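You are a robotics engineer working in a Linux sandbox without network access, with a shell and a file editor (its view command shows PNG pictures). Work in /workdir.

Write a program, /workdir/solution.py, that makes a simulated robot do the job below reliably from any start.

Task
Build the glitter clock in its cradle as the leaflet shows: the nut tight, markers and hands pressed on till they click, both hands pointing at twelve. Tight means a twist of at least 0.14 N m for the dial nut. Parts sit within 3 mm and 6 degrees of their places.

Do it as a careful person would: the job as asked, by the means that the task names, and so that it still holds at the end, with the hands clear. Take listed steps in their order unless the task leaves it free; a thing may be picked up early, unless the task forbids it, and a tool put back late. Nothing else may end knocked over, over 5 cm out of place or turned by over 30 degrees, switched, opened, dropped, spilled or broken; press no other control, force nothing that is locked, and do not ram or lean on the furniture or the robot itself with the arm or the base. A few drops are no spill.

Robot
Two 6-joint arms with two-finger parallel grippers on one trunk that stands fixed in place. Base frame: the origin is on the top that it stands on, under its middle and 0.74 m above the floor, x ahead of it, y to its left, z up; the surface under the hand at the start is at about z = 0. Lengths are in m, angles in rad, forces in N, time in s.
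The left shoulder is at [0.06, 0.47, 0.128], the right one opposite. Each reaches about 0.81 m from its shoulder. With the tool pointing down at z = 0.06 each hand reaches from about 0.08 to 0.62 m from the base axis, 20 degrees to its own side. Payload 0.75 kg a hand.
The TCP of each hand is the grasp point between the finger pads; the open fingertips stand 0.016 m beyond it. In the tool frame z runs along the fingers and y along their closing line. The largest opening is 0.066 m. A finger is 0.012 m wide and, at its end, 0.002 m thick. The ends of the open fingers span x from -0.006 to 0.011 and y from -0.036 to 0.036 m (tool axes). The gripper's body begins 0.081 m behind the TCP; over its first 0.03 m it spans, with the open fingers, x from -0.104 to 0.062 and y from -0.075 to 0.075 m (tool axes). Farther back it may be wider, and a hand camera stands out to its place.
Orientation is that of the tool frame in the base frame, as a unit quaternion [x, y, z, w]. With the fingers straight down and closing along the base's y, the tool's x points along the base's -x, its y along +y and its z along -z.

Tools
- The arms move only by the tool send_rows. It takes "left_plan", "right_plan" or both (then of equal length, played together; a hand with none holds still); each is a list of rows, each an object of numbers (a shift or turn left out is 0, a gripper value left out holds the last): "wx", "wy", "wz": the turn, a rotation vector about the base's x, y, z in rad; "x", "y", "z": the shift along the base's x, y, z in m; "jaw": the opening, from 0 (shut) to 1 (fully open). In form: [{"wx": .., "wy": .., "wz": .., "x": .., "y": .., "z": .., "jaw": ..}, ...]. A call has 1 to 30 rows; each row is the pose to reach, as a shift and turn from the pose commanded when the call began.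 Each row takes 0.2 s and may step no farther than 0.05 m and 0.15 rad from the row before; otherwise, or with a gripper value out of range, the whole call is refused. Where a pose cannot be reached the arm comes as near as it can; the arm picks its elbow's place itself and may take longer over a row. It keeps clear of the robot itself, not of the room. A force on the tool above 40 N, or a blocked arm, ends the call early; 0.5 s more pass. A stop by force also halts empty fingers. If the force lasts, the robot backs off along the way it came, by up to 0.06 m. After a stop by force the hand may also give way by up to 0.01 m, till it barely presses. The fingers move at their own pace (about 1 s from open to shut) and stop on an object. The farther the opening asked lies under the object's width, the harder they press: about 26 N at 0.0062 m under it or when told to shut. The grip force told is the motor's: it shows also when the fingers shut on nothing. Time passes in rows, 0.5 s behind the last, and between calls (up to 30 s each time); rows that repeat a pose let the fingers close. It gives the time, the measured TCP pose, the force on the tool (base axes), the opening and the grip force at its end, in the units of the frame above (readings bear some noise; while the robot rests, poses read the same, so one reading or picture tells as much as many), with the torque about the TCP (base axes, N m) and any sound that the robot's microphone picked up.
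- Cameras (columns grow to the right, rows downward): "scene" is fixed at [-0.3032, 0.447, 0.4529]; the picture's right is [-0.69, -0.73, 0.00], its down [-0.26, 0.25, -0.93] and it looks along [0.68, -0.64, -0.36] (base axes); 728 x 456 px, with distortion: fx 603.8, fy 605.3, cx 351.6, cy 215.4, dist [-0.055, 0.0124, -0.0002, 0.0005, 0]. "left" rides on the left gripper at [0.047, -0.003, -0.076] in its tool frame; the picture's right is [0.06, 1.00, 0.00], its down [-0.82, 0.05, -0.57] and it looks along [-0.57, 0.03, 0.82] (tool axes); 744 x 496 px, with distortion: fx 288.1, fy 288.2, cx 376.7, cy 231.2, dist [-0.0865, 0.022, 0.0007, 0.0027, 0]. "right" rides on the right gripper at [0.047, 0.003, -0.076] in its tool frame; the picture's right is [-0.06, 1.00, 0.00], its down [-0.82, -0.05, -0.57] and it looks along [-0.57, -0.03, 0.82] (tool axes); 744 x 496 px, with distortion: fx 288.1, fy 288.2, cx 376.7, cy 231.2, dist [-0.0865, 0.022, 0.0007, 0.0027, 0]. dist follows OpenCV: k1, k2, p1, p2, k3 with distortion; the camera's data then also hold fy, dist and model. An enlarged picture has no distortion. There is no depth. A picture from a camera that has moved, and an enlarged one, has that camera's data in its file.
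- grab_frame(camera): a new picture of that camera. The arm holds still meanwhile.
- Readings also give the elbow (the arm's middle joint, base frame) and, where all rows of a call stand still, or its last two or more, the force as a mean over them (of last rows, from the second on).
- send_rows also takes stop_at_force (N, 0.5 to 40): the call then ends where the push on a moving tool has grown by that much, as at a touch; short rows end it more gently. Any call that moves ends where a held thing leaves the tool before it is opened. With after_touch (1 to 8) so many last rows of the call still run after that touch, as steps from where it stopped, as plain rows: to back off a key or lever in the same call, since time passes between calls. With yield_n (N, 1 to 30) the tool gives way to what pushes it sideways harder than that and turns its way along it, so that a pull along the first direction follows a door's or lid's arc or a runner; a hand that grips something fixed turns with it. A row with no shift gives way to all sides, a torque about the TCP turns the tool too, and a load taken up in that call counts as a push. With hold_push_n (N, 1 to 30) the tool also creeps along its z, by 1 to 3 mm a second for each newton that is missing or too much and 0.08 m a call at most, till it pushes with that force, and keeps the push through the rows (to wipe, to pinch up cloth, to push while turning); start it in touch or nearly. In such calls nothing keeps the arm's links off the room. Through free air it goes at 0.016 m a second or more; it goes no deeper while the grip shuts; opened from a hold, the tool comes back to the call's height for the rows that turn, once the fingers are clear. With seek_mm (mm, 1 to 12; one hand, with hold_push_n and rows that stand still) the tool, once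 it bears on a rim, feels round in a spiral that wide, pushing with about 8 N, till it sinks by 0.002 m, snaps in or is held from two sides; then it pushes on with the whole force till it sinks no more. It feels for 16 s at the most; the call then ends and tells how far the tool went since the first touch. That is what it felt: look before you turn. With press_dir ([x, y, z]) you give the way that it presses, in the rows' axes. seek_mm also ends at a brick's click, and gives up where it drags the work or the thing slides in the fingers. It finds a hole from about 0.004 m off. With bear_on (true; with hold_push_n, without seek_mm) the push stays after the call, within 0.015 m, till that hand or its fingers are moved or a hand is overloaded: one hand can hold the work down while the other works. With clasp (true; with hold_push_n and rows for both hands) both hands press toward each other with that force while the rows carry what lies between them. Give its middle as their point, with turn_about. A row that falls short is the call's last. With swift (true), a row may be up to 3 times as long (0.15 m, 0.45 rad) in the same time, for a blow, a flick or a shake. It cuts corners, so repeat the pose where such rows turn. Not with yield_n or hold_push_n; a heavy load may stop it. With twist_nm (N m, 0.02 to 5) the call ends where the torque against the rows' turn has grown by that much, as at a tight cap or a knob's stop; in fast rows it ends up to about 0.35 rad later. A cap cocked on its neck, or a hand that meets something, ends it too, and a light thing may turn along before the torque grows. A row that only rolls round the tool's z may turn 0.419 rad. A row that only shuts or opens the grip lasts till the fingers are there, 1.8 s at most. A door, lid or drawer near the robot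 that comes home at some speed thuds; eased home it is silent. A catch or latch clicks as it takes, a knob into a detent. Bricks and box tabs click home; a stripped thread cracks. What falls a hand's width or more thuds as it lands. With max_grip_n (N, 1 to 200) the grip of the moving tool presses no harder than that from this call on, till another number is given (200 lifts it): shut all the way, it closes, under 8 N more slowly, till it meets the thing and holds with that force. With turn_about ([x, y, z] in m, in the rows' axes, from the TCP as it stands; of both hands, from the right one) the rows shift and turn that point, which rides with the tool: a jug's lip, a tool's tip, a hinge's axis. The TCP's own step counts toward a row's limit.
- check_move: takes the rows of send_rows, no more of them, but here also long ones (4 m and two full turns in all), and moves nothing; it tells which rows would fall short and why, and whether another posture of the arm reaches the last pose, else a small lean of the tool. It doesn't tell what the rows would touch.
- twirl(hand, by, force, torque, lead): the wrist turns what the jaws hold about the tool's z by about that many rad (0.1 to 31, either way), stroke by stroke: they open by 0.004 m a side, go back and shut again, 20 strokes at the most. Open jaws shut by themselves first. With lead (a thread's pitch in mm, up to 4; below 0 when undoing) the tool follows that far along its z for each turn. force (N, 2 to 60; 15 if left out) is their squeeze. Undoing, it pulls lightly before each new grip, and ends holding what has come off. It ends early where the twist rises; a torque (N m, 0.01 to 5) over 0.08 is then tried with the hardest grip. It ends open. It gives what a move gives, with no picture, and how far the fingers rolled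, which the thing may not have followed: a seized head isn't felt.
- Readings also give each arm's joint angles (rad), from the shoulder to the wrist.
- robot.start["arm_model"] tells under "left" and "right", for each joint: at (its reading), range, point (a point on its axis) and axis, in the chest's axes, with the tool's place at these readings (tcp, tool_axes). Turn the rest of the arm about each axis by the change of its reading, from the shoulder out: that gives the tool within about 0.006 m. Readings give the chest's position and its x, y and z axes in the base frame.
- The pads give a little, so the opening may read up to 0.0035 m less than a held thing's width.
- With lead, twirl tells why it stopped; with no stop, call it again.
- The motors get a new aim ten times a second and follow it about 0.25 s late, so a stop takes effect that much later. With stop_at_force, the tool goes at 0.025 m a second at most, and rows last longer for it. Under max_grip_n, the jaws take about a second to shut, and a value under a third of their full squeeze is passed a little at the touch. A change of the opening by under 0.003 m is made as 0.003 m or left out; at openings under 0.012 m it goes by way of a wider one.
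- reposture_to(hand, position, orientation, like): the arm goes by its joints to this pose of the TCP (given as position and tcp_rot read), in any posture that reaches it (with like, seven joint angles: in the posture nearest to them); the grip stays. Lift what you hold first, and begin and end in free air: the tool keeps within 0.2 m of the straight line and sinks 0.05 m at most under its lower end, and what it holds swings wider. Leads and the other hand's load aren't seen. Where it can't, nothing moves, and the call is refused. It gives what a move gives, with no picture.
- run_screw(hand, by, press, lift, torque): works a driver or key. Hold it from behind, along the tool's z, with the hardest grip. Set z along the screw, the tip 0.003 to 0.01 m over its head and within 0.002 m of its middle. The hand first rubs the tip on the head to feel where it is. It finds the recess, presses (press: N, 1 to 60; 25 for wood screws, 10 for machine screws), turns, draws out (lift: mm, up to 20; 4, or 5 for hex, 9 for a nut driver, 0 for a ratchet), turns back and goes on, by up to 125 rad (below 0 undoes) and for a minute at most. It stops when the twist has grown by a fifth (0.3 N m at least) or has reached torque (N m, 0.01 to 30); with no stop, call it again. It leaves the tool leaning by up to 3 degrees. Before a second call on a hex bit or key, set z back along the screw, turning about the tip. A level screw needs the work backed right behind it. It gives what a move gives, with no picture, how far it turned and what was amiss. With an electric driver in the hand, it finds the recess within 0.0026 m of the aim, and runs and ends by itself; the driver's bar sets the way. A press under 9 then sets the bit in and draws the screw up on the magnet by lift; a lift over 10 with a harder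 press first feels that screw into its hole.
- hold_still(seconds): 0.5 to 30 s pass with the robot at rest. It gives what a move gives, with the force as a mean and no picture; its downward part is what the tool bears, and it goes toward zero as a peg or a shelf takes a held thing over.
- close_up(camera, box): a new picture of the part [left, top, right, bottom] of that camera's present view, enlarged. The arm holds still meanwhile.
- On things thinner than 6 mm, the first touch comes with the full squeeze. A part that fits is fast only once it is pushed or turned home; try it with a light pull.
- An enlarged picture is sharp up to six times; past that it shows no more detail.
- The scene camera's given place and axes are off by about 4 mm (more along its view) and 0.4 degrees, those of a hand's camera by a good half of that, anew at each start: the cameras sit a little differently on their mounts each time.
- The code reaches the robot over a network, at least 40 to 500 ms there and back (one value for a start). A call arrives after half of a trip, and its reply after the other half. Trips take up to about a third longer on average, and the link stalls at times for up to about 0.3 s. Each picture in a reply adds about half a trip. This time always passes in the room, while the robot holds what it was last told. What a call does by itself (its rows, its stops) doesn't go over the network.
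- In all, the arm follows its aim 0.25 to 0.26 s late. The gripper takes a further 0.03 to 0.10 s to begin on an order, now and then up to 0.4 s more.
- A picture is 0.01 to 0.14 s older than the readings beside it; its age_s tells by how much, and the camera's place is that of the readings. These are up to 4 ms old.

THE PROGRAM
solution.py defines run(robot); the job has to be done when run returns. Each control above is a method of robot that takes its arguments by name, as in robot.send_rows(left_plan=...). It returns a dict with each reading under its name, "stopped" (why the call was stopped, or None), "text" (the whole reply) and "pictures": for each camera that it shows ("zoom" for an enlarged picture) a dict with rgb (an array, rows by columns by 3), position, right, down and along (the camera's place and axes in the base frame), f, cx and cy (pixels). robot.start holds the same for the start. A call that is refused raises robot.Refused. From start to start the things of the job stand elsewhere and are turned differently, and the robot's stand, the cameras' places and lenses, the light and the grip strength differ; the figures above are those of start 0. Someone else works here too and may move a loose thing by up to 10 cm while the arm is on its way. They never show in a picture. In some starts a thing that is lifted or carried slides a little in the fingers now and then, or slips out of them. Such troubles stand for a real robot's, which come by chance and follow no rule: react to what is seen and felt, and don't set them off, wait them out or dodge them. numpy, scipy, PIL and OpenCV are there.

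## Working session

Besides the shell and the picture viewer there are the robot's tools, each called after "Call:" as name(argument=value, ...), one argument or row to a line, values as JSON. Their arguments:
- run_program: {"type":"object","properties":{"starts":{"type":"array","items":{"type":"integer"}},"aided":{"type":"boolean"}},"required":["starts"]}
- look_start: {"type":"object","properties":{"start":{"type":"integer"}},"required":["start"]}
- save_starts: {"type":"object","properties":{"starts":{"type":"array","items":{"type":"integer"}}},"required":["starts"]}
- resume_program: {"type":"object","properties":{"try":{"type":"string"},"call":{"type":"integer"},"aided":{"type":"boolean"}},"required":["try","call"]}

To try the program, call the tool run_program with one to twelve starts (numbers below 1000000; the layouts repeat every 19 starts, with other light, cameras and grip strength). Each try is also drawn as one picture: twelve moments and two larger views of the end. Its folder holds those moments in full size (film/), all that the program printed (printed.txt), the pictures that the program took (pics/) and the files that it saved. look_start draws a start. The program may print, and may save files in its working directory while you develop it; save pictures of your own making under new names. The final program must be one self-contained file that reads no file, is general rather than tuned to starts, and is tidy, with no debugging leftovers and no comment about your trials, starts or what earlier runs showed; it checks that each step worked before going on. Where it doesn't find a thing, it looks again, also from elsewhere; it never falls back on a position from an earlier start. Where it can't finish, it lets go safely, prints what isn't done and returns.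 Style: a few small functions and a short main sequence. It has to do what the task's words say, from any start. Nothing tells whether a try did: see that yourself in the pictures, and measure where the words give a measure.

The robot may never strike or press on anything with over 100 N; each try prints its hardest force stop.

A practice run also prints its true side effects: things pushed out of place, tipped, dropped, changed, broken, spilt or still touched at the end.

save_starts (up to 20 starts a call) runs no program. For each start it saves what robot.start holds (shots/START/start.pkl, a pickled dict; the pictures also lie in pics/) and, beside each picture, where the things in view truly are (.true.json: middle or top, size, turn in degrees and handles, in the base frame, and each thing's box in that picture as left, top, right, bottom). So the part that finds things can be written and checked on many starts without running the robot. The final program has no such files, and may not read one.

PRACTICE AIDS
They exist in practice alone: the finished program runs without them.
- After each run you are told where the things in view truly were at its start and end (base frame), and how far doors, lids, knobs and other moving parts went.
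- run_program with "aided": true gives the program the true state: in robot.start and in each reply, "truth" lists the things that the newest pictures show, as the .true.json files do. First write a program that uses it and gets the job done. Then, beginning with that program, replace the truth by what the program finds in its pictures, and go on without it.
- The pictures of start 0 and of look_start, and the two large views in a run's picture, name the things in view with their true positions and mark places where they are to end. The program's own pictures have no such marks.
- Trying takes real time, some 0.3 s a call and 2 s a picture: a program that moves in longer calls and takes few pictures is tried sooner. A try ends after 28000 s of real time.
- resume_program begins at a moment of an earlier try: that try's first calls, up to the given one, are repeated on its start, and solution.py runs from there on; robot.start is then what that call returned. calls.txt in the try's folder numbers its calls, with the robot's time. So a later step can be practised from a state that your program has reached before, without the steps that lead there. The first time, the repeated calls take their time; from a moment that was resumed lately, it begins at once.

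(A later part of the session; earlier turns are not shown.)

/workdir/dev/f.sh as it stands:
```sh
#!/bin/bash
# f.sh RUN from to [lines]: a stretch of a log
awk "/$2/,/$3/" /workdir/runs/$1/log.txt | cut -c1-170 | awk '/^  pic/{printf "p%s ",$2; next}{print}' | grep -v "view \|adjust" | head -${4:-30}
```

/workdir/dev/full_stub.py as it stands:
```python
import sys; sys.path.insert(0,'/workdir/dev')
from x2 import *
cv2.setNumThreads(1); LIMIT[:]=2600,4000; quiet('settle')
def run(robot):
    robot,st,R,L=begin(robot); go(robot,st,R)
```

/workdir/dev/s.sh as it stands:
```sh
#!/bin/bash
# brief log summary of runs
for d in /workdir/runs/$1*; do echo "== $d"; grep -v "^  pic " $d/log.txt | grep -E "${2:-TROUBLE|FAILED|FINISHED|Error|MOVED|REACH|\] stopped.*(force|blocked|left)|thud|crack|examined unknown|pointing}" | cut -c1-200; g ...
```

```bash
cd /workdir; cp solution.py dev/fallback_063.py; cp dev/full_stub.py solution.py; cat dev/h.py; cat dev/src/b_vision.py | head -380
```

```text
"""dev harness: logging, call counting, checkpoints"""
import os; os.environ["OMP_NUM_THREADS"]=os.environ["OPENBLAS_NUM_THREADS"]="1"
import sys,builtins,pickle,copyreg,glob,os,time
sys.path.insert(0,'/workdir/dev/src')
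import numpy as np
np.set_printoptions(precision=4,suppress=True,linewidth=170)
_f=[None]
def log(*a):
    if _f[0] is None: _f[0]=open('log.txt','a')
    print(*a,file=_f[0],flush=True)
builtins.log=log
import b_vision
def _shape(name):
    for m in list(sys.modules.values()):
        if getattr(m,'__file__',None) and '/dev/src/' in m.__file__:
            for v in list(vars(m).values())+b_vision.LYING:
                if isinstance(v,b_vision.Shape) and v.name==name: return v
    raise KeyError(name)
def _new(d):
    s=b_vision.Shape.__new__(b_vision.Shape); s.__dict__.update(d); s.kind=s; return s
copyreg.pickle(b_vision.Shape,lambda s:(_new,({k:v for k,v in vars(s).items() if k!='kind'},)) if s.name=='unknown' else (_shape,(s.name,)))
def _robot(): return CUR[0]
CUR=[None]; LIMIT=[2200,3000]
class Counted:
    def __init__(s,r): s.r=r; s.start=r.start; s.Refused=r.Refused; s.n=0; s.t=r.start['t']; s.truth={}; s.last=r.start; CUR[0]=s; s.t0=time.time(); s.k=0
    def __reduce__(s): return (_robot,())
    def __getattr__(s,name):
        def f(**k):
            s.k+=1
            if s.k>LIMIT[0] or time.time()-s.t0>LIMIT[1]: log('WATCHDOG',s.k,time.time()-s.t0); raise SystemExit
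            out=getattr(s.r,name)(**k); s.n+=1
            if out.get('truth'): s.truth=out['truth']
            if 't' in out and 'right_position' in out: s.t=out['t']; s.last=out
            if out.get('stopped') or 'sound' in out.get('text','') or 'hear' in out.get('text',''): log(f'  [{s.n} {name}]',out.get('stopped'),[l for l in out['text'].split('\n') if 'sound' in l or 'hear' in l])
            if 'out of reach' in out.get('text',''): log(f'  [{s.n} {name}] REACH',[l[-130:] for l in out['text'].split('\n') if 'out of reach' in l])
            return out
        return f
def checkpoint(robot,name,state):
    r=robot.hold_still(seconds=0.5); key=np.r_[r['t']/100,r['right_position'],r['left_position']]
    fn=f"/workdir/dev/cp/{os.path.basename(os.getcwd())}_{name}"
    np.save(fn+'.npy',key); pickle.dump((name,robot.n,robot.start,b_vision.DIAL.pattern,state),open(fn+'.pkl','wb'))
    log('CHECKPOINT',name,'call',robot.n,'t',r['t'])
def restore(robot):
    r=robot.start; key=np.r_[r['t']/100,r['right_position'],r['left_position']]
    fn=min(glob.glob('/workdir/dev/cp/*.npy'),key=lambda f:np.abs(np.load(f)-key).sum()); 
    name,robot.n,robot.start,b_vision.DIAL.pattern,state=pickle.load(open(fn[:-4]+'.pkl','rb'))
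    log('RESTORED',fn,np.abs(np.load(fn)-key).sum()); return name,state,r
_k=[0]
def log_picture(arm,data):
    _k[0]+=1; log(f'  pic {_k[0]} call {arm.robot.n} t {arm.robot.t}')
    with open('meta.pkl','ab') as f: pickle.dump(dict(k=_k[0],side=arm.side,opening=arm.width,errors=arm.errors,tint=arm.tint,mount=arm.mount,data={k:v for k,v in data.items() if k!='rgb'},truth=arm.robot.truth,things=[(t.shape.name,t.pose) for t in arm.scene.things],pattern=b_vision.DIAL.pattern if _k[0]%50==1 else None),f)
builtins.log_picture=log_picture

def log_move(arm,start,postures,lead):
    with open('moves.pkl','ab') as f: pickle.dump(dict(side=arm.side,start=start,postures=postures,lead=lead,end=arm.joints,load=arm.load and arm.load.name,n=arm.robot.n),f)
builtins.log_move=log_move
from a_geom import *  # DEV


# ---------------------------------------------------------------- pictures and colours

def camera_pose(data):
    axes = np.array([data["right"], data["down"], data["along"]]).T
    return pose(data["position"], Rotation.from_matrix(axes).as_matrix())


def ramp(value, low, high):
    return np.clip((value - low) / (high - low), 0, 1)


# How much a colour looks like a material. Its arguments are logarithms, all zero for the bare table.
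def green(red, blue, light):
    return ramp(-red, 0.12, 0.28) * ramp(blue, 0.5, 0.3) * ramp(light, -1.5, -1.1)


def brown(red, blue, light):
    return ramp(red, 0.1, 0.24) * ramp(red + 0.3 * blue, 0.0, 0.1) * ramp(blue, 0.1, -0.05)


def gold(red, blue, light):
    return ramp(blue, -0.2, -0.5) * ramp(red + 0.3 * blue, 0.1, 0.0)


def black(red, blue, light):
    return ramp(light - 2.5 * np.clip(blue, 0, 0.2), -0.65, -1.15) * ramp(blue, -0.5, -0.25)


def pale(red, blue, light):
    return ramp(blue + 0.4 * red, 0.04, 0.12) * ramp(blue, 0.9, 0.7) * ramp(light, -1.5, -1.1)


def navy(red, blue, light):
    return ramp(blue, 0.6, 0.8)


def plain(red, blue, light):
    return ramp(light, -1.0, -0.6) * ramp(abs(red), 0.2, 0.14) * ramp(blue, -0.25, -0.15) * ramp(blue, 0.6, 0.4)


def paleness(red, blue, light):
    return np.clip(blue + 0.4 * red, -0.05, 0.15)


class Picture:
    """A picture with its camera's true pose and the colour that the table has in that camera."""

    def __init__(self, data, camera, tint=(1, 1, 1), fingers=()):
        self.rgb = cv2.GaussianBlur(data["rgb"].astype(np.float32), (0, 0), 0.8)
        self.size = np.array(self.rgb.shape[1::-1])
        self.focal = np.array([data["f"], data.get("fy", data["f"])])
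        self.centre = np.array([data["cx"], data["cy"]])
        self.lens = np.array(data.get("dist", np.zeros(5)), float)
        self.camera = camera
        self.white = np.array(tint) * np.percentile(self.rgb[::8, ::8, 1], 80)
        self.clear = ~self.covered_by(fingers)

    def covered_by(self, solids):
        mask = np.zeros(self.rgb.shape[:2], np.uint8)
        for solid in solids:
            ahead = solid[(solid - self.camera[:3, 3]) @ self.camera[:3, 2] > 0.005]
            if len(ahead) > 2:
                cv2.fillConvexPoly(mask, cv2.convexHull(self.project(ahead).astype(np.int32)), 1)
        return mask > 0

    def hide(self, solids, in_front=()):
        """Leave out these convex solids and what lies behind them."""
        self.clear = self.clear & (self.covered_by(in_front) | ~self.covered_by(solids))

    def project(self, points):
        local = (points - self.camera[:3, 3]) @ self.camera[:3, :3]
        flat = local[..., :2] / np.maximum(local[..., 2:], 0.005)
        square = np.minimum((flat ** 2).sum(-1, keepdims=True), 4)
        k1, k2, p1, p2 = self.lens[:4]
        skew = np.array([p2, p1])
        bent = flat * (1 + square * (k1 + square * k2) + 2 * (flat @ skew)[..., None]) + square * skew
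        return bent * self.focal + self.centre

    def on_level(self, pixels, height):
        """Where the rays of these pixels meet a level plane."""
        matrix = np.array([[self.focal[0], 0, self.centre[0]], [0, self.focal[1], self.centre[1]], [0, 0, 1]])
        flat = cv2.undistortPoints(np.array(pixels, float).reshape(-1, 1, 2), matrix, self.lens)[:, 0]
        rays = np.c_[flat, np.ones(len(flat))] @ self.camera[:3, :3].T
        return self.camera[:3, 3] + rays * (height - self.camera[2, 3]) / np.minimum(rays[:, 2:], -0.01)

    def sample(self, pixels):
        return cv2.remap(self.rgb, pixels.astype(np.float32), None, cv2.INTER_LINEAR)

    def shows(self, pixels):
        """Which pixels lie in the picture, clear of the fingers."""
        spots = np.clip(pixels, 0, self.size - 1)
        return (spots == pixels).all(-1) & self.clear[spots[..., 1].astype(int), spots[..., 0].astype(int)]

    def likeness(self, material, rgb=None):
        logs = np.log(((self.rgb if rgb is None else rgb) + 3) / (self.white + 3).astype(np.float32))
        return material(logs[..., 0] - logs[..., 1], logs[..., 2] - logs[..., 1], logs[..., 1])

    def pixels_per_metre(self, point):
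        return self.focal[0] / max((point - self.camera[:3, 3]) @ self.camera[:3, 2], 0.01)


# ---------------------------------------------------------------- shapes of the parts (sizes in mm)

def lathe(*profile, at=(0, 0), sides=32):
    """Points of a round solid from (radius, height) pairs."""
    angles = np.arange(sides) * 2 * np.pi / sides
    return MM * np.array([(at[0] + radius * np.cos(a), at[1] + radius * np.sin(a), z)
                          for radius, z in profile for a in angles])


def slab(width, length, corner, heights, at=(0, 0)):
    """Points of a plate with round corners."""
    points = lathe(*[(corner, z) for z in heights])
    outward = np.sign(np.round(points[:, :2], 9) + 1e-12 * points[:, 1::-1])
    points[:, :2] += MM * (outward * (width / 2 - corner, length / 2 - corner) + at)
    return points


class Shape:
    """A part: convex solids that make its outline, closed lines marked on its top, and pieces of another colour.

    A part in another attitude is a shape of its own, which knows its `kind` and how that is laid in it.
    """

    def __init__(self, name, material, solids, marks=(), extras=(), kind=None, laying=pose()):
        self.name, self.material, self.solids, self.marks = name, material, solids, marks
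        self.extras, self.kind, self.laying, self.pattern = extras, kind or self, laying, None
        self.bulk = [solid for piece in (self, *extras) for solid in piece.solids]
        points = np.vstack(solids)
        self.radius, self.height = norm(points[:, :2], axis=1).max(), points[:, 2].max()
        self.middle, self.size = (points.max(0) + points.min(0)) / 2, np.ptp(points, axis=0)
        self.blocks = []
        for solid in self.bulk:
            middle, half = (solid.max(0) + solid.min(0))[:2] / 2, np.ptp(solid, axis=0)[:2] / 2
            corner = min((half.sum() - np.abs(solid[:, :2] - middle).sum(1).max()) / (2 - 2 ** 0.5), *half)
            self.blocks.append((middle, half - corner, corner, solid[:, 2].max()))

    def distance(self, points):
        """How far points in the shape's own frame are from it and from all that lies under it."""
        gaps = []
        for middle, core, corner, top in self.blocks:
            beside = norm(np.maximum(np.abs(points[..., :2] - middle) - core, 0), axis=-1) - corner
            gaps.append(outside(beside, points[..., 2] - top))
        return np.min(gaps, 0)


def outside(beside, above):
    return np.where((beside > 0) & (above > 0), np.hypot(beside, above), np.maximum(beside, above))


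def marker(radius, height):
    return [lathe((radius - 0.85, 0), (radius, 0.85), (radius, height - 2.2), (radius - 1.05, height - 0.6),
                  (radius - 3.2, height))]


def on_its_side(shape):
    """The shape of a marker that lies with its top toward y."""
    laying = pose((0, -shape.height / 2, shape.radius)) @ spin(0, -np.pi / 2)
    return Shape("lying " + shape.name, shape.material, [moved(laying, shape.solids[0])], kind=shape, laying=laying)


def clock_hand(*blade):
    corners = [(side * x, y, z) for x, y in blade for side in (-1, 1) for z in (0, 3.8)]
    return [lathe((7.9, 0), (7.9, 8.3)), MM * np.array(corners)]


def socket_place(hour):
    return 66 * np.array([np.sin(hour * np.pi / 6), np.cos(hour * np.pi / 6)])


TRAY = Shape("tray", green, [slab(130, 175, 7, (6.9, 7))])
CRADLE = Shape("cradle", brown, [slab(140, 140, 9, (0, 13.7)), slab(73, 83, 3, (13, 35), at=(0, 5))]
               + [lathe((6.8, 13), (6.8, 42), at=at) for at in itertools.product((-50, 50), repeat=2)])
SHAFT = Shape("shaft", gold, [lathe((4, 16), (4, 33.3), (3.3, 34)), lathe((1.5, 42.5), (1.5, 48), (1, 48.5))])
MOVEMENT = Shape("movement", black, [slab(56, 56, 3, (0, 16)), slab(18, 20, 3, (0, 16), at=(0, 28))], extras=[SHAFT])
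DIAL = Shape("dial", pale, [lathe((80, 1.5), (79.8, 9.6), sides=120)],
             [lathe((7.13 if hour % 3 else 8.7, 10), at=socket_place(hour)) for hour in range(12)])
NUMERAL = slab(26, 20, 2, (10,), at=(0, 46))
NUT = Shape("nut", gold, [lathe((10.9, 0), (10.9, 8.8))])
LARGE = Shape("large marker", gold, marker(7.9, 16))
SMALL = Shape("small marker", black, marker(6.3, 15.8))
POCKETED = Shape("small marker in a pocket", black, [*SMALL.solids, lathe((7.5, 2.9), (7.5, 3))], kind=SMALL)
HOUR_HAND = Shape("hour hand", black, clock_hand((3.5, 5), (4.35, 23.7), (0.8, 35.85)))
MINUTE_HAND = Shape("minute hand", gold, clock_hand((3.4, 5), (4.25, 42.1), (0.8, 54.1)))
ROUND, HANDS, LYING = [NUT, LARGE, SMALL], [HOUR_HAND, MINUTE_HAND], [on_its_side(LARGE), on_its_side(SMALL)]


# ---------------------------------------------------------------- fitting a shape to its edges

def contour(picture, shape, frame, count):
    """Points on the shape's outline and marks, their outward normals in the picture, and which are marks."""
    pieces = list(shape.solids) + list(shape.marks)
    hulls = []
    for piece in pieces:
        pixels = picture.project(moved(frame, piece))
        order = cv2.convexHull(pixels.astype(np.float32), returnPoints=False)[:, 0]
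        steps = np.roll(pixels[order], -1, 0) - pixels[order]
        lengths = norm(steps, axis=1) + 1e-9
        hulls.append((piece[order], pixels[order], steps[:, ::-1] * (1, -1) / lengths[:, None], lengths))
    spacing = sum(hull[3].sum() for hull in hulls) / count
    found = []
    for index, (corners, _, normals, lengths) in enumerate(hulls):
        ends = np.r_[0, np.cumsum(lengths)]
        along = np.interp(np.arange(spacing / 2, ends[-1], spacing), ends, np.arange(len(ends)))
        edge = along.astype(int)
        points = corners[edge] + (np.roll(corners, -1, 0) - corners)[edge] * (along - edge)[:, None]
        keep, is_mark = np.ones(len(points), bool), index >= len(shape.solids)
        pixels = picture.project(moved(frame, points))
        for other, (_, outer, sides, _) in enumerate(hulls[:len(shape.solids)]):
            if other != index and not is_mark:
                keep &= (pixels @ sides.T - (outer * sides).sum(1)).max(1) > 1.5
        found.append(np.c_[points, normals[edge], np.full(len(points), is_mark)][keep])
    found = np.vstack(found)
    return found[:, :3], found[:, 3:5], found[:, 5] > 0


def find_edges(picture, material, pixels, normals, is_mark, reach):
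    """How far along each normal the material ends, how clearly, and whether that spot is in view."""
    stride = max(1.0, reach / 14)
    offsets = np.arange(-17, 18) * stride
    line = pixels[:, None] + offsets[:, None] * normals[:, None]
    across = stride * normals[:, None, ::-1] * (1, -1)
    colours = np.mean([picture.sample(line + side * across) for side in (-1.5, 0, 1.5)], 0)
    like, shown = picture.likeness(material, colours), picture.shows(line)
    step = norm(colours[:, 4:-2] - colours[:, 2:-4], axis=2) / picture.white[1]
    lit = ramp(colours[:, 6:, 1] / picture.white[1], 0.15, 0.3)
    ending = np.where(is_mark[:, None], 0.5, np.clip(like[:, :-6] - like[:, 6:], 0, 1)) * lit
    score = step * ending * shown[:, 6:] * shown[:, :-6] * ramp(np.abs(offsets[3:-3]), 1.5 * reach + 1, reach / 3)
    best = score.argmax(1)[:, None]
    near = np.clip(best + np.arange(-2, 3), 0, score.shape[1] - 1)
    peak = np.take_along_axis(step, near, 1)
    peak = np.maximum(peak - peak.max(1, keepdims=True) / 2, 0) + 1e-9
    shift = (offsets[3:-3][near] * peak).sum(1) / peak.sum(1)
    return shift, ramp(score.max(1), 0.01, 0.08), shown[:, 14] & shown[:, 20]


FACE = 10 * MM
PATTERN_STEP, PATCH = 0.3 * MM, 14


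def pattern_in(picture, frame, margin=0):
    """The fine glitter pattern on the dial's face as this picture shows it; NaN where it is hidden."""
    axis = np.arange(-270 - margin, 271 + margin) * PATTERN_STEP
    face = np.stack([*np.meshgrid(axis[::10], axis[::10]), np.full((len(axis[::10]),) * 2, FACE)], -1)
    index = np.stack(np.meshgrid(*[np.arange(len(axis), dtype=np.float32) / 10] * 2), -1)
    pixels = cv2.remap(picture.project(moved(frame, face)).astype(np.float32), index, None, cv2.INTER_LINEAR)
    grey = np.log(picture.sample(pixels).mean(2) + 10)
    detail = np.clip(cv2.GaussianBlur(grey, (0, 0), 0.8) - cv2.GaussianBlur(grey, (0, 0), 5), -0.15, 0.15)
    return np.where(picture.shows(pixels), detail, np.nan)


def find_patches(picture, pattern, frame, reach):
    """Points of the dial's face, the points where their patches of pattern seem to be, and how sure that is."""
    span = int(reach / PATTERN_STEP) + 2
    margin = 10 * (span // 10 + 1)
    seen, found = pattern_in(picture, frame, margin), []
    for row, column in itertools.product(range(PATCH + 14, 520, 22), repeat=2):
        point = (np.array([column, row]) - 270) * PATTERN_STEP
        patch = pattern[row - PATCH:row + PATCH + 1, column - PATCH:column + PATCH + 1]
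        if np.isnan(patch).any() or np.isnan(seen[row + margin, column + margin]):
            continue
        window = seen[row + margin - PATCH - span:row + margin + PATCH + span + 1,
                      column + margin - PATCH - span:column + margin + PATCH + span + 1]
        score = cv2.matchTemplate(np.nan_to_num(window), patch, cv2.TM_CCOEFF_NORMED)
        i, j = np.add(np.unravel_index(score[1:-1, 1:-1].argmax(), (2 * span - 1,) * 2), 1)
        sides = np.array([[score[i, j - 1], score[i - 1, j]], [score[i, j + 1], score[i + 1, j]]])
        fraction = np.clip((sides[1] - sides[0]) / np.maximum(4 * score[i, j] - 2 * sides.sum(0), 1e-6), -1, 1)
        shifted = point + (np.array([j, i]) - span + fraction) * PATTERN_STEP
        found.append([*point, FACE, *shifted, FACE, ramp(score[i, j], 0.4, 0.65)])
    found = np.reshape(found, (-1, 7))
    return found[:, :3], found[:, 3:6], found[:, 6]


class Fit:
    """A shape's pose fitted to pictures, searching ever less far (`reaches`, mm) round its edges or pattern.

    `slack` tells how far (mm, degrees) the shape may plausibly be from the guess, along the axes of `pivot`,
    a frame fixed to the shape.
    """

    def __init__(self, pictures, shape, guess, slack, reaches, count=160, pivot=pose()):
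        self.pictures, self.shape, self.pose, self.pivot = pictures, shape, guess, pivot
        spread = np.array(slack) * np.repeat([MM, DEG], 3)
        trust = 4 if shape.pattern is None else 1
        pieces = [(shape, count)] + [(extra, count / 3) for extra in shape.extras]
        for reach in np.array(reaches) * MM:
            rows = np.vstack([self.equations(picture, reach, *piece) for picture in pictures for piece in pieces])
            slopes, gaps, clarity, shown = rows[:, :6], rows[:, 6], rows[:, 7], rows[:, 8]
            drift, change = to_vector(inv(guess @ pivot) @ self.pose @ pivot), np.zeros(6)
            for tolerance in np.maximum(reach / np.array([1, 2, 3, 4, 6]), 0.12 * MM):
                weights = clarity / (1 + ((gaps - slopes @ change) / tolerance) ** 2) ** 2 / (trust * tolerance) ** 2
                self.information = slopes.T * weights @ slopes
                change = np.linalg.solve(self.information + np.diag(spread ** -2.0),
                                         slopes.T * weights @ gaps - drift / spread ** 2)
            self.pose = self.changed(change)
        self.support = (clarity / (1 + ((gaps - slopes @ change) / (reach / 3)) ** 4)).sum()
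        self.match = self.support / max(shown.sum(), count / 5)

    def changed(self, change):
        return self.pose @ self.pivot @ from_vector(change) @ inv(self.pivot)

    def equations(self, picture, reach, shape, count):
        scale = picture.pixels_per_metre(self.pose[:3, 3])
        if shape.pattern is None:
            points, normals, is_mark = contour(picture, shape, self.pose, count)
            pixels = picture.project(moved(self.pose, points))
            shift, clarity, shown = find_edges(picture, shape.material, pixels, normals, is_mark, reach * scale)
        else:
            points, found, clarity = find_patches(picture, shape.pattern, self.pose, reach)
            shift = (picture.project(moved(self.pose, found)) - picture.project(moved(self.pose, points))).ravel()
            normals = np.tile(np.eye(2), (len(points), 1))
            points, clarity, shown = np.repeat(points, 2, 0), np.repeat(clarity, 2), np.ones(len(shift))
        nudged = picture.project(moved(self.changed(np.eye(7, 6) * 1e-6), points))
        slopes = ((nudged[:6] - nudged[6]) * normals).sum(2).T / 1e-6
        return np.c_[slopes / scale, shift / scale, clarity, shown]


def learn_pattern(pictures, frame):
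    """The dial's pattern between its sockets, pooled from pictures of it in this pose."""
    views = np.ma.masked_invalid([pattern_in(picture, frame) for picture in pictures])
    pattern = np.ma.median(views, 0).filled(np.nan).astype(np.float32)
    x, y = np.meshgrid(*[np.arange(-270, 271) * PATTERN_STEP / MM] * 2)
    for middle, radius in [((0, 0), 5)] + [(socket_place(hour), 7) for hour in range(12)]:
        pattern[np.hypot(x - middle[0], y - middle[1]) < radius] = np.nan
    pattern[np.hypot(x, y) > 79] = np.nan
    return pattern


# ---------------------------------------------------------------- finding things in a wide picture

class Blob:
    """A patch of one material, measured on a level plane."""

    def __init__(self, picture, outline, height):
        self.edge = picture.on_level(outline, height)[:, :2].astype(np.float32)
        middle, sides, angle = cv2.minAreaRect(self.edge)
        self.middle, self.width, self.length = np.array(middle), min(sides), max(sides)
        self.direction = (angle + 90 * (sides[1] > sides[0])) * DEG
        self.area = cv2.contourArea(self.edge)
        self.slant = np.arctan2(norm(self.middle - picture.camera[:2, 3]), picture.camera[2, 3] - height)
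        self.whole = picture.shows(outline[:, None] + np.array([(3, 0), (-3, 0), (0, 3), (0, -3)])).all()


def blobs(picture, material, height, smallest, neck=1):
    """Patches of a material that are at least `smallest` across, parted where less than `neck` pixels join them."""
    mask = ((picture.likeness(material) > 0.5) & picture.clear).astype(np.uint8)
    cv2.drawContours(mask, cv2.findContours(mask, cv2.RETR_EXTERNAL, cv2.CHAIN_APPROX_NONE)[0], -1, 1, cv2.FILLED)
    mask = cv2.morphologyEx(mask, cv2.MORPH_OPEN, cv2.getStructuringElement(cv2.MORPH_ELLIPSE, (neck, neck)))
    outlines = cv2.findContours(mask, cv2.RETR_EXTERNAL, cv2.CHAIN_APPROX_NONE)[0]
    found = [Blob(picture, outline[:, 0], height) for outline in outlines if len(outline) > 16]
    return [blob for blob in found if blob.area > smallest ** 2 and blob.slant < 62 * DEG]


def table_tint(pictures):
    """The commonest colour in the upper part of these raw pictures, with green as 1."""
    rgb = np.vstack([cv2.blur(data["rgb"].astype(np.float32), (3, 3))[:170:4, ::4].reshape(-1, 3)
                     for data in pictures]) + 3
    rgb = rgb[rgb[:, 1] > np.percentile(rgb[:, 1], 30)]
    chroma = np.log(rgb[:, ::2] / rgb[:, 1:2])
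    counts, reds, blues = np.histogram2d(*chroma.T, bins=[np.arange(-0.3, 0.5, 0.02), np.arange(-0.7, 0.2, 0.02)])
    i, j = np.unravel_index(cv2.GaussianBlur(counts, (0, 0), 1).argmax(), counts.shape)
    red, blue = np.median(chroma[norm(chroma - (reds[i] + 0.01, blues[j] + 0.01), axis=1) < 0.06], 0)
    return np.exp([red, 0, blue])
```

Call:
run_program(
  starts=[29,33,34,35,36,37,38,39],
  aided=true,
)

```text
start 29: the program ran to its end; ended at 474 s after 253 calls; force stops 0; side effects: none; picture: runs/064_start29/film.png
truly, at the start (base frame, m): clock cradle middle [0.334, -0.226, 0.021], turned -78.0 degrees; clock movement middle [0.13, -0.27, 0.024], turned 152.0 degrees; glitter clock dial middle [0.293, -0.423, 0.05], turned -95.0 degrees; dial nut middle [0.37, -0.06, 0.005], turned 30.0 degrees; small hour marker middle [0.163, 0.079, 0.012], turned -90.0 degrees; small hour marker middle [0.208, 0.034, 0.012], turned -90.0 degrees; large hour marker middle [0.208, 0.079, 0.012], turned -90.0 degrees; small hour marker middle [0.331, 0.081, 0.007], turned 170.0 degrees; small hour marker middle [0.163, -0.011, 0.012], turned -90.0 degrees; large hour marker middle [0.208, -0.056, 0.012], turned -90.0 degrees; small hour marker middle [0.209, -0.171, 0.007], turned -72.0 degrees; small hour marker middle [0.208, -0.011, 0.012], turned -90.0 degrees; large hour marker middle [0.309, -0.048, 0.008], turned -48.0 degrees; small hour marker middle [0.253, 0.079, 0.012], turned -90.0 degrees; small hour marker middle [0.219, -0.118, 0.007], turned 111.0 degrees; large hour marker middle [0.103, 0.041, 0.008], turned 109.0 degrees
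truly, at the end (base frame, m): clock cradle middle [0.332, -0.226, 0.021], turned -78.0 degrees; clock movement middle [0.337, -0.224, 0.053], turned -78.0 degrees; glitter clock dial middle [0.298, -0.409, 0.05], turned -96.0 degrees; dial nut middle [0.37, -0.06, 0.005], turned 30.0 degrees; small hour marker middle [0.163, 0.079, 0.012], turned -90.0 degrees; small hour marker middle [0.208, 0.034, 0.012], turned -90.0 degrees; large hour marker middle [0.208, 0.079, 0.012], turned -90.0 degrees; small hour marker middle [0.331, 0.081, 0.007], turned 170.0 degrees; small hour marker middle [0.163, -0.011, 0.012], turned -90.0 degrees; large hour marker middle [0.208, -0.056, 0.012], turned -90.0 degrees; small hour marker middle [0.209, -0.171, 0.007], turned -72.0 degrees; small hour marker middle [0.208, -0.011, 0.012], turned -90.0 degrees; large hour marker middle [0.309, -0.048, 0.008], turned -48.0 degrees; small hour marker middle [0.253, 0.079, 0.012], turned -90.0 degrees; small hour marker middle [0.219, -0.118, 0.007], turned 111.0 degrees; large hour marker middle [0.103, 0.041, 0.008], turned 109.0 degrees
Trouble with the dial: the dial has slipped out of the fingers
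Trouble with the dial: the dial cannot be made out
Trouble with the dial: the dial cannot be made out
Trouble with the dial: the dial cannot be made out
Trouble with the dial: the dial cannot be made out
Trouble with the dial: the dial cannot be made out

start 33: the program ran to its end; ended at 1710 s after 967 calls; force stops 0; side effects: none; picture: runs/064_start33/film.png
truly, at the start (base frame, m): clock cradle middle [0.405, -0.228, 0.021], turned 170.0 degrees; clock movement middle [0.155, -0.202, 0.024], turned 121.0 degrees; glitter clock dial middle [0.389, -0.436, 0.05], turned -84.0 degrees; dial nut middle [0.44, -0.068, 0.005], turned 3.0 degrees; small hour marker middle [0.084, 0.03, 0.007], turned -158.0 degrees; small hour marker middle [0.308, 0.034, 0.012], turned -90.0 degrees; large hour marker middle [0.308, 0.079, 0.012], turned -90.0 degrees; small hour marker middle [0.353, 0.034, 0.012], turned -90.0 degrees; small hour marker middle [0.203, -0.049, 0.007], turned 22.0 degrees; large hour marker middle [0.28, -0.146, 0.008], turned 138.0 degrees; small hour marker middle [0.281, -0.225, 0.007], turned -55.0 degrees; small hour marker middle [0.308, -0.011, 0.012], turned -90.0 degrees; large hour marker middle [0.449, -0.12, 0.008], turned 88.0 degrees; small hour marker middle [0.436, 0.071, 0.007], turned -154.0 degrees; small hour marker middle [0.353, -0.056, 0.012], turned -90.0 degrees; large hour marker middle [0.263, 0.034, 0.012], turned -90.0 degrees
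truly, at the end (base frame, m): clock cradle middle [0.403, -0.23, 0.021], turned 169.0 degrees; clock movement middle [0.402, -0.235, 0.053], turned 169.0 degrees; glitter clock dial middle [0.402, -0.231, 0.047], turned 169.0 degrees; dial nut middle [0.403, -0.23, 0.056], turned -12.0 degrees; small hour marker middle [0.359, -0.28, 0.055], turned -11.0 degrees; small hour marker middle [0.465, -0.209, 0.055], turned -82.0 degrees; large hour marker middle [0.467, -0.243, 0.055], turned -26.0 degrees; small hour marker middle [0.452, -0.274, 0.055], turned -132.0 degrees; small hour marker middle [0.352, -0.187, 0.055], turned -171.0 degrees; large hour marker middle [0.39, -0.295, 0.055], turned -167.0 degrees; small hour marker middle [0.34, -0.252, 0.055], turned 125.0 degrees; small hour marker middle [0.381, -0.168, 0.055], turned -125.0 degrees; large hour marker middle [0.338, -0.218, 0.055], turned -12.0 degrees; small hour marker middle [0.424, -0.293, 0.055], turned 125.0 degrees; small hour marker middle [0.446, -0.181, 0.055], turned 116.0 degrees; large hour marker middle [0.415, -0.166, 0.055], turned 130.0 degrees

start 34: the program ran to its end; ended at 2198 s after 1122 calls; force stops 0; side effects: none; picture: runs/064_start34/film.png
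truly, at the start (base frame, m): clock cradle middle [0.364, -0.244, 0.021], turned -17.0 degrees; clock movement middle [0.215, -0.194, 0.024], turned -63.0 degrees; glitter clock dial middle [0.329, -0.451, 0.05], turned -108.0 degrees; dial nut middle [0.488, -0.137, 0.005], turned 138.0 degrees; small hour marker middle [0.095, 0.108, 0.007], turned -140.0 degrees; small hour marker middle [0.327, 0.024, 0.015], turned -89.0 degrees; large hour marker middle [0.308, 0.079, 0.012], turned -90.0 degrees; small hour marker middle [0.391, 0.043, 0.007], turned 84.0 degrees; small hour marker middle [0.112, -0.122, 0.007], turned 57.0 degrees; large hour marker middle [0.308, -0.056, 0.012], turned -90.0 degrees; small hour marker middle [0.209, -0.052, 0.007], turned -55.0 degrees; small hour marker middle [0.308, -0.011, 0.012], turned -90.0 degrees; large hour marker middle [0.428, -0.094, 0.008], turned -180.0 degrees; small hour marker middle [0.353, 0.079, 0.012], turned -90.0 degrees; small hour marker middle [0.363, -0.086, 0.007], turned 43.0 degrees; large hour marker middle [0.11, -0.005, 0.008], turned 117.0 degrees
truly, at the end (base frame, m): clock cradle middle [0.359, -0.252, 0.021], turned -19.0 degrees; clock movement middle [0.36, -0.248, 0.053], turned -19.0 degrees; glitter clock dial middle [0.359, -0.253, 0.047], turned -19.0 degrees; dial nut middle [0.359, -0.253, 0.056], turned -50.0 degrees; small hour marker middle [0.402, -0.303, 0.055], turned 37.0 degrees; small hour marker middle [0.309, -0.296, 0.055], turned -41.0 degrees; large hour marker middle [0.296, -0.231, 0.055], turned 172.0 degrees; small hour marker middle [0.294, -0.265, 0.055], turned -42.0 degrees; small hour marker middle [0.409, -0.21, 0.055], turned -132.0 degrees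; large hour marker middle [0.421, -0.275, 0.055], turned -25.0 degrees; small hour marker middle [0.423, -0.241, 0.055], turned -48.0 degrees; small hour marker middle [0.371, -0.318, 0.055], turned -95.0 degrees; large hour marker middle [0.337, -0.315, 0.055], turned -166.0 degrees; small hour marker middle [0.316, -0.203, 0.055], turned 36.0 degrees; small hour marker middle [0.346, -0.188, 0.055], turned -158.0 degrees; large hour marker middle [0.38, -0.191, 0.055], turned 13.0 degrees
Trouble with the movement: the movement cannot be made out
Trouble with the marker at 11: no small marker is to be seen

start 35: the program ran to its end; ended at 2671 s after 1373 calls; force stops 0; side effects: none; picture: runs/064_start35/film.png
truly, at the start (base frame, m): clock cradle middle [0.325, -0.262, 0.021], turned -55.0 degrees; clock movement middle [0.175, -0.306, 0.024], turned -94.0 degrees; glitter clock dial middle [0.266, -0.469, 0.05], turned -107.0 degrees; dial nut middle [0.365, -0.014, 0.005], turned -66.0 degrees; small hour marker middle [0.213, 0.079, 0.012], turned -90.0 degrees; small hour marker middle [0.283, 0.04, 0.015], turned 113.0 degrees; large hour marker middle [0.258, 0.079, 0.012], turned -90.0 degrees; small hour marker middle [0.448, 0.062, 0.007], turned -133.0 degrees; small hour marker middle [0.319, -0.122, 0.007], turned -125.0 degrees; small hour marker middle [0.166, -0.182, 0.007], turned 165.0 degrees; small hour marker middle [0.258, -0.011, 0.012], turned -90.0 degrees; large hour marker middle [0.303, -0.011, 0.012], turned -90.0 degrees; small hour marker middle [0.303, 0.079, 0.012], turned -90.0 degrees; small hour marker middle [0.303, -0.056, 0.012], turned -90.0 degrees; large hour marker middle [0.116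, 0.047, 0.008], turned 117.0 degrees; hour hand middle [0.392, 0.074, 0.004], turned 94.0 degrees
truly, at the end (base frame, m): clock cradle middle [0.321, -0.259, 0.021], turned -73.0 degrees; clock movement middle [0.326, -0.258, 0.053], turned -74.0 degrees; glitter clock dial middle [0.321, -0.259, 0.047], turned -74.0 degrees; dial nut middle [0.321, -0.26, 0.056], turned -173.0 degrees; small hour marker middle [0.257, -0.243, 0.055], turned -46.0 degrees; small hour marker middle [0.274, -0.213, 0.055], turned 27.0 degrees; large hour marker middle [0.303, -0.196, 0.055], turned -61.0 degrees; small hour marker middle [0.367, -0.212, 0.055], turned 7.0 degrees; small hour marker middle [0.304, -0.323, 0.055], turned 95.0 degrees; large hour marker middle [0.384, -0.242, 0.055], turned -16.0 degrees; small hour marker middle [0.385, -0.276, 0.055], turned -118.0 degrees; small hour marker middle [0.275, -0.306, 0.055], turned 15.0 degrees; large hour marker middle [0.257, -0.277, 0.055], turned -45.0 degrees; small hour marker middle [0.337, -0.195, 0.055], turned 11.0 degrees; small hour marker middle [0.368, -0.306, 0.055], turned 50.0 degrees; large hour marker middle [0.338, -0.323, 0.055], turned -88.0 degrees
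Trouble with the marker at 12: the dial is no longer where it was
Trouble with the marker at 3: the large marker has not clicked
Trouble with the marker at 10: the right hand cannot get a view
Trouble with the marker at 10: the small marker has not clicked
Trouble with the minute hand: the minute hand cannot be gripped

start 36: the program ran to its end; ended at 2121 s after 1132 calls; force stops 0; side effects: none; picture: runs/064_start36/film.png
truly, at the start (base frame, m): clock cradle middle [0.363, -0.255, 0.021], turned 81.0 degrees; clock movement middle [0.197, -0.252, 0.024], turned 146.0 degrees; glitter clock dial middle [0.386, -0.477, 0.05], turned -117.0 degrees; dial nut middle [0.475, -0.161, 0.005], turned -117.0 degrees; small hour marker middle [0.173, -0.012, 0.007], turned -72.0 degrees; small hour marker middle [0.308, 0.034, 0.012], turned -90.0 degrees; large hour marker middle [0.308, 0.079, 0.012], turned -90.0 degrees; small hour marker middle [0.353, 0.034, 0.012], turned -90.0 degrees; small hour marker middle [0.186, -0.068, 0.007], turned 7.0 degrees; large hour marker middle [0.229, -0.151, 0.008], turned -138.0 degrees; small hour marker middle [0.15, -0.091, 0.007], turned -77.0 degrees; small hour marker middle [0.308, -0.011, 0.012], turned -90.0 degrees; large hour marker middle [0.465, -0.113, 0.008], turned -33.0 degrees; small hour marker middle [0.485, 0.053, 0.007], turned -37.0 degrees; small hour marker middle [0.364, -0.148, 0.007], turned -111.0 degrees; large hour marker middle [0.263, 0.034, 0.012], turned -90.0 degrees
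truly, at the end (base frame, m): clock cradle middle [0.358, -0.259, 0.021], turned 77.0 degrees; glitter clock dial middle [0.358, -0.258, 0.047], turned 76.0 degrees; dial nut middle [0.358, -0.258, 0.056], turned 124.0 degrees; small hour marker middle [0.422, -0.24, 0.055], turned 81.0 degrees; small hour marker middle [0.377, -0.322, 0.055], turned -171.0 degrees; large hour marker middle [0.343, -0.322, 0.055], turned -57.0 degrees; small hour marker middle [0.313, -0.306, 0.055], turned -69.0 degrees; small hour marker middle [0.404, -0.211, 0.055], turned 58.0 degrees; large hour marker middle [0.294, -0.243, 0.055], turned -107.0 degrees; small hour marker middle [0.311, -0.213, 0.055], turned 39.0 degrees; small hour marker middle [0.406, -0.304, 0.055], turned -133.0 degrees; large hour marker middle [0.374, -0.194, 0.055], turned -138.0 degrees; small hour marker middle [0.295, -0.277, 0.055], turned 76.0 degrees; small hour marker middle [0.34, -0.195, 0.055], turned 80.0 degrees; large hour marker middle [0.422, -0.274, 0.055], turned -93.0 degrees; hour hand middle [0.344, -0.255, 0.067], turned 77.0 degrees
Trouble with the minute hand: the minute hand cannot be gripped
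Trouble with the minute hand: the minute hand cannot be gripped
Trouble with the minute hand: the minute hand cannot be gripped
Trouble with the minute hand: the minute hand cannot be gripped
Trouble with the minute hand: the minute hand cannot be gripped
Trouble with the minute hand: the minute hand cannot be gripped

start 37: the program ran to its end; ended at 2003 s after 1099 calls; force stops 0; side effects: none; picture: runs/064_start37/film.png
truly, at the start (base frame, m): clock cradle middle [0.39, -0.257, 0.021], turned -74.0 degrees; clock movement middle [0.156, -0.353, 0.024], turned 97.0 degrees; glitter clock dial middle [0.431, -0.447, 0.05], turned -81.0 degrees; dial nut middle [0.467, -0.129, 0.005], turned -136.0 degrees; small hour marker middle [0.104, -0.009, 0.007], turned 64.0 degrees; small hour marker middle [0.308, 0.034, 0.012], turned -90.0 degrees; large hour marker middle [0.308, 0.079, 0.012], turned -90.0 degrees; small hour marker middle [0.353, 0.034, 0.012], turned -90.0 degrees; small hour marker middle [0.194, 0.032, 0.007], turned -151.0 degrees; large hour marker middle [0.308, -0.056, 0.012], turned -90.0 degrees; small hour marker middle [0.295, -0.133, 0.007], turned -96.0 degrees; small hour marker middle [0.308, -0.011, 0.012], turned -90.0 degrees; large hour marker middle [0.353, -0.011, 0.012], turned -90.0 degrees; small hour marker middle [0.416, 0.054, 0.007], turned -25.0 degrees; small hour marker middle [0.441, -0.063, 0.007], turned 144.0 degrees; large hour marker middle [0.152, -0.064, 0.008], turned 35.0 degrees
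truly, at the end (base frame, m): clock cradle middle [0.378, -0.26, 0.021], turned -77.0 degrees; clock movement middle [0.383, -0.259, 0.053], turned -78.0 degrees; glitter clock dial middle [0.378, -0.26, 0.047], turned -78.0 degrees; dial nut middle [0.378, -0.26, 0.056], turned 31.0 degrees; small hour marker middle [0.422, -0.309, 0.055], turned 5.0 degrees; small hour marker middle [0.329, -0.304, 0.055], turned 176.0 degrees; large hour marker middle [0.364, -0.195, 0.055], turned -133.0 degrees; small hour marker middle [0.399, -0.197, 0.055], turned 157.0 degrees; small hour marker middle [0.315, -0.24, 0.055], turned 81.0 degrees; large hour marker middle [0.392, -0.325, 0.055], turned -149.0 degrees; small hour marker middle [0.441, -0.28, 0.055], turned -61.0 degrees; small hour marker middle [0.358, -0.323, 0.055], turned -70.0 degrees; large hour marker middle [0.313, -0.274, 0.055], turned -118.0 degrees; small hour marker middle [0.427, -0.216, 0.055], turned 143.0 degrees; small hour marker middle [0.334, -0.211, 0.055], turned 3.0 degrees; large hour marker middle [0.443, -0.246, 0.055], turned 132.0 degrees

start 38: the program ran to its end; ended at 3951 s after 1901 calls; force stops 0; side effects: none; picture: runs/064_start38/film.png
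truly, at the start (base frame, m): clock cradle middle [0.404, -0.241, 0.021], turned -178.0 degrees; clock movement middle [0.113, -0.256, 0.024], turned -76.0 degrees; glitter clock dial middle [0.408, -0.454, 0.05], turned -84.0 degrees; dial nut middle [0.437, -0.04, 0.005], turned -122.0 degrees; small hour marker middle [0.192, 0.111, 0.007], turned 105.0 degrees; small hour marker middle [0.308, 0.033, 0.012], turned -90.0 degrees; large hour marker middle [0.308, 0.078, 0.012], turned -90.0 degrees; small hour marker middle [0.353, 0.033, 0.012], turned -90.0 degrees; small hour marker middle [0.263, -0.012, 0.012], turned -90.0 degrees; large hour marker middle [0.308, -0.057, 0.012], turned -90.0 degrees; small hour marker middle [0.236, -0.134, 0.007], turned 20.0 degrees; small hour marker middle [0.308, -0.012, 0.012], turned -90.0 degrees; large hour marker middle [0.317, -0.142, 0.008], turned 90.0 degrees; small hour marker middle [0.482, 0.024, 0.007], turned -17.0 degrees; small hour marker middle [0.278, -0.198, 0.007], turned -131.0 degrees; large hour marker middle [0.113, -0.051, 0.008], turned 40.0 degrees
truly, at the end (base frame, m): clock cradle middle [0.389, -0.246, 0.021], turned 178.0 degrees; clock movement middle [0.388, -0.251, 0.053], turned 178.0 degrees; glitter clock dial middle [0.388, -0.246, 0.047], turned 179.0 degrees; dial nut middle [0.388, -0.246, 0.056], turned -23.0 degrees; small hour marker middle [0.445, -0.28, 0.055], turned -17.0 degrees; small hour marker middle [0.423, -0.19, 0.055], turned 159.0 degrees; large hour marker middle [0.454, -0.248, 0.055], turned -31.0 degrees; small hour marker middle [0.446, -0.214, 0.055], turned 75.0 degrees; small hour marker middle [0.332, -0.212, 0.055], turned -159.0 degrees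; large hour marker middle [0.39, -0.18, 0.055], turned 140.0 degrees; small hour marker middle [0.33, -0.278, 0.055], turned -128.0 degrees; small hour marker middle [0.357, -0.188, 0.055], turned 170.0 degrees; large hour marker middle [0.387, -0.312, 0.055], turned -12.0 degrees; small hour marker middle [0.42, -0.304, 0.055], turned 20.0 degrees; small hour marker middle [0.354, -0.302, 0.055], turned 96.0 degrees; large hour marker middle [0.322, -0.245, 0.055], turned -16.0 degrees
Trouble with the marker at 2: the lying small marker is no longer where it was
Trouble with the marker at 2: the small marker has not clicked
Trouble with the marker at 8: the small marker has not clicked
Trouble with the minute hand: the minute hand has slipped out of the fingers
Trouble with the minute hand: the minute hand has not clicked
Trouble with the minute hand: the minute hand has not clicked
Trouble with the minute hand: the minute hand has not clicked
Trouble with the minute hand: the minute hand has not clicked
Trouble with the minute hand: the minute hand has not clicked

start 39: the program ran to its end; ended at 375 s after 214 calls; force stops 0; side effects: none; picture: runs/064_start39/film.png
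truly, at the start (base frame, m): clock cradle middle [0.411, -0.211, 0.021], turned -12.0 degrees; clock movement middle [0.146, -0.276, 0.024], turned 57.0 degrees; glitter clock dial middle [0.349, -0.424, 0.05], turned -95.0 degrees; dial nut middle [0.481, -0.083, 0.005], turned 160.0 degrees; small hour marker middle [0.172, 0.055, 0.007], turned -145.0 degrees; small hour marker middle [0.308, 0.034, 0.012], turned -90.0 degrees; large hour marker middle [0.308, 0.079, 0.012], turned -90.0 degrees; small hour marker middle [0.353, 0.034, 0.012], turned -90.0 degrees; small hour marker middle [0.124, -0.111, 0.007], turned 24.0 degrees; large hour marker middle [0.273, -0.123, 0.008], turned -121.0 degrees; small hour marker middle [0.237, -0.162, 0.007], turned -11.0 degrees; small hour marker middle [0.299, -0.043, 0.013], turned 29.0 degrees; large hour marker middle [0.353, -0.011, 0.012], turned -90.0 degrees; small hour marker middle [0.4, 0.065, 0.007], turned 91.0 degrees; small hour marker middle [0.406, -0.09, 0.007], turned 102.0 degrees; large hour marker middle [0.263, 0.034, 0.012], turned -90.0 degrees
truly, at the end (base frame, m): clock cradle middle [0.411, -0.211, 0.021], turned -12.0 degrees; clock movement middle [0.412, -0.206, 0.057], turned -12.0 degrees; glitter clock dial middle [0.349, -0.424, 0.05], turned -95.0 degrees; dial nut middle [0.481, -0.083, 0.005], turned 160.0 degrees; small hour marker middle [0.172, 0.055, 0.007], turned -145.0 degrees; small hour marker middle [0.308, 0.034, 0.012], turned -90.0 degrees; large hour marker middle [0.308, 0.079, 0.012], turned -90.0 degrees; small hour marker middle [0.353, 0.034, 0.012], turned -90.0 degrees; small hour marker middle [0.124, -0.111, 0.007], turned 24.0 degrees; large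 hour marker middle [0.273, -0.123, 0.008], turned -121.0 degrees; small hour marker middle [0.237, -0.162, 0.007], turned -11.0 degrees; small hour marker middle [0.299, -0.043, 0.013], turned 29.0 degrees; large hour marker middle [0.353, -0.011, 0.012], turned -90.0 degrees; small hour marker middle [0.4, 0.065, 0.007], turned 91.0 degrees; small hour marker middle [0.406, -0.09, 0.007], turned 102.0 degrees; large hour marker middle [0.263, 0.034, 0.012], turned -90.0 degrees
Trouble with the movement: the movement does not lie in its pocket
Trouble with the movement: the movement cannot be made out
Trouble with the movement: the movement cannot be made out
Trouble with the movement: the movement cannot be made out
Trouble with the movement: the movement cannot be made out
Trouble with the movement: the movement cannot be made out
```

```bash
cd /workdir; dev/s.sh 064
```

```text
== /workdir/runs/064_start29
  [93 send_rows] stopped in row 4 (right hand): the held thing left the tool; the commanded pose is now the measured one []
TROUBLE the dial the dial has slipped out of the fingers
  MOVED dial [329.5 -367.2   0.0] [293.3 -404.6  44.5] 0.9848026276612536 553.4590767456245
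TROUBLE the dial the dial cannot be made out
TROUBLE the dial the dial cannot be made out
TROUBLE the dial the dial cannot be made out
TROUBLE the dial the dial cannot be made out
TROUBLE the dial the dial cannot be made out
FAILED the dial
STEP clear 0 t 467.8 call 252
== /workdir/runs/064_start33
  pointing -0.2
  pointing -0.1
FINISHED 1710.3 967
STEP clear 0 t 1707.0 call 966
== /workdir/runs/064_start34
TROUBLE the movement the movement cannot be made out
  MOVED movement [204.3 -187.6   0.0] [214.1 -250.1   0.4] 0.5775841139167859 132.26676208694397
TROUBLE the marker at 11 no small marker is to be seen
  pointing 0.5
  pointing -0.2
FINISHED 2198.1 1122
STEP clear 0 t 2194.6 call 1121
== /workdir/runs/064_start35
TROUBLE the marker at 12 the dial is no longer where it was
TROUBLE the marker at 3 the large marker has not clicked
  examined unknown [273.1 -220.0  60.0] 0 0.24
TROUBLE the marker at 10 the right hand cannot get a view
  examined unknown [614.0 -494.6   8.0] 0 0.05
TROUBLE the marker at 10 the small marker has not clicked
  pointing -0.5
TROUBLE the minute hand the minute hand cannot be gripped
  pointing -0.2
FINISHED 2671.3 1373
STEP clear 0 t 2667.9 call 1372
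== /workdir/runs/064_start36
  examined unknown [334.6 -285.6  59.9] 0 0.14
  pointing 0.9
TROUBLE the minute hand the minute hand cannot be gripped
TROUBLE the minute hand the minute hand cannot be gripped
  examined unknown [597.6  56.9   7.9] 0 0.16
TROUBLE the minute hand the minute hand cannot be gripped
TROUBLE the minute hand the minute hand cannot be gripped
TROUBLE the minute hand the minute hand cannot be gripped
  examined unknown [597.1  56.9   7.9] 0 0.13
TROUBLE the minute hand the minute hand cannot be gripped
FAILED the minute hand
STEP clear 0 t 2116.0 call 1131
== /workdir/runs/064_start37
  pointing 0.5
  pointing 0.2
FINISHED 2002.9 1099
STEP clear 0 t 1999.9 call 1098
== /workdir/runs/064_start38
TROUBLE the marker at 2 the lying small marker is no longer where it was
TROUBLE the marker at 2 the small marker has not clicked
TROUBLE the marker at 8 the small marker has not clicked
  pointing -0.0
  [1211 send_rows] stopped in row 6 (left hand): the held thing left the tool; the commanded pose is now the measured one []
TROUBLE the minute hand the minute hand has slipped out of the fingers
TROUBLE the minute hand the minute hand has not clicked
TROUBLE the minute hand the minute hand has not clicked
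TROUBLE the minute hand the minute hand has not clicked
TROUBLE the minute hand the minute hand has not clicked
TROUBLE the minute hand the minute hand has not clicked
FAILED the minute hand
STEP clear 0 t 3947.5 call 1900
== /workdir/runs/064_start39
TROUBLE the movement the movement does not lie in its pocket
TROUBLE the movement the movement cannot be made out
TROUBLE the movement the movement cannot be made out
TROUBLE the movement the movement cannot be made out
TROUBLE the movement the movement cannot be made out
TROUBLE the movement the movement cannot be made out
FAILED the movement
STEP clear 0 t 371.2 call 213
```

```bash
cd /workdir; dev/f.sh 064_start29 "STEP the dial 0" "STEP the dial 3" 60; echo; dev/f.sh 064_start39 "STEP the movement 0" "STEP the movement 3" 60
```

```text
STEP the dial 0 t 151.2 call 79
p35 p36 p37 p38   measured dial [288.7 -418.9  44.9] -94.7 0.93
  plan dial right 0.1 0.0
p39    hover [  0.2   0.3  -0.1   1.1   2.3  -0.0] 0.97
   down [  0.1  -0.3   1.2  -0.2   0.3  -0.9]
   gripped 0.0078 [  1.0  -0.2   1.1  -0.4  -3.7   1.0]
p40    hold [ -0.7   0.5   0.2 -45.3  -4.6  26.3] 0.88 0.0078
  [93 send_rows] stopped in row 4 (right hand): the held thing left the tool; the commanded pose is now the measured one []
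TROUBLE the dial the dial has slipped out of the fingers
p41 p42 p43 p44 p45 p46 p47 p48   MOVED dial [329.5 -367.2   0.0] [293.3 -404.6  44.5] 0.9848026276612536 553.4590767456245
STEP the dial 1 t 210.1 call 111
p49 p50 p51 p52   measured dial [293.9 -404.3   0.1] -96.1 0.01
TROUBLE the dial the dial cannot be made out
  offset [ -8.9   4.9]
p74 p75 p76 STEP the dial 2 t 316.1 call 168
p77 p78 p79 p80   measured dial [294.1 -404.0   0.2] -96.9 0.01
TROUBLE the dial the dial cannot be made out
p81 p82 p83 p84 p85 p86 p87 p88 STEP the dial 3 t 353.1 call 191

STEP the movement 0 t 71.2 call 38
p19 p20 p21 p22   measured cradle [398.6 -203.2   0.6] -11.4 0.76
p23 p24 p25 p26   measured movement [139.3 -274.6   0.6] 57.8 0.54
  plan movement right 1.3 0.2
p27    hover [  0.2  -0.5  -0.0  -1.2   2.8  -0.1] 0.68
   down [ -0.2  -1.7   1.6   1.8   4.5  -1.8]
   gripped 0.0549 [  0.2   0.5  -0.2   4.4  -0.8   8.4]
p28    hold [ -0.0   0.0   0.3  -0.2   2.6   0.8] 0.77 0.0549
p29    hold [  0.3   0.2  -0.1  -3.9  -2.1  -8.0] 0.28 0.0549
p30    sight [  0.3  -0.5   0.2  -0.0   0.0  -0.1] 0.46 28
p31    hold [  2.1  -0.1  -3.0   0.8  29.2  -0.8] 0.42 0.0549
p32    sight [ -0.2  -0.2  -0.0  -0.4   0.1   1.0] 0.7 42
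   tipped [  0.8  -0.1   5.8  17.1 -17.2  -9.4] [ -2.9  -0.8  -0.2]
p33 p34   inspected movement [ -0.3   2.6  -1.5  57.1 -10.2   2.0] 0.17
  is_at movement [  0.5   2.5   4.3  74.3 -27.2  -7.8]
TROUBLE the movement the movement does not lie in its pocket
p35 p36 p37 p38 p39 p40 p41 p42 STEP the movement 1 t 174.4 call 97
p43 TROUBLE the movement the movement cannot be made out
  offset [-36.3   5.2]
p63 p64 p65 STEP the movement 2 t 262.3 call 146
p66 TROUBLE the movement the movement cannot be made out
p67 p68 p69 p70 p71 p72 p73 p74 STEP the movement 3 t 289.6 call 165
```

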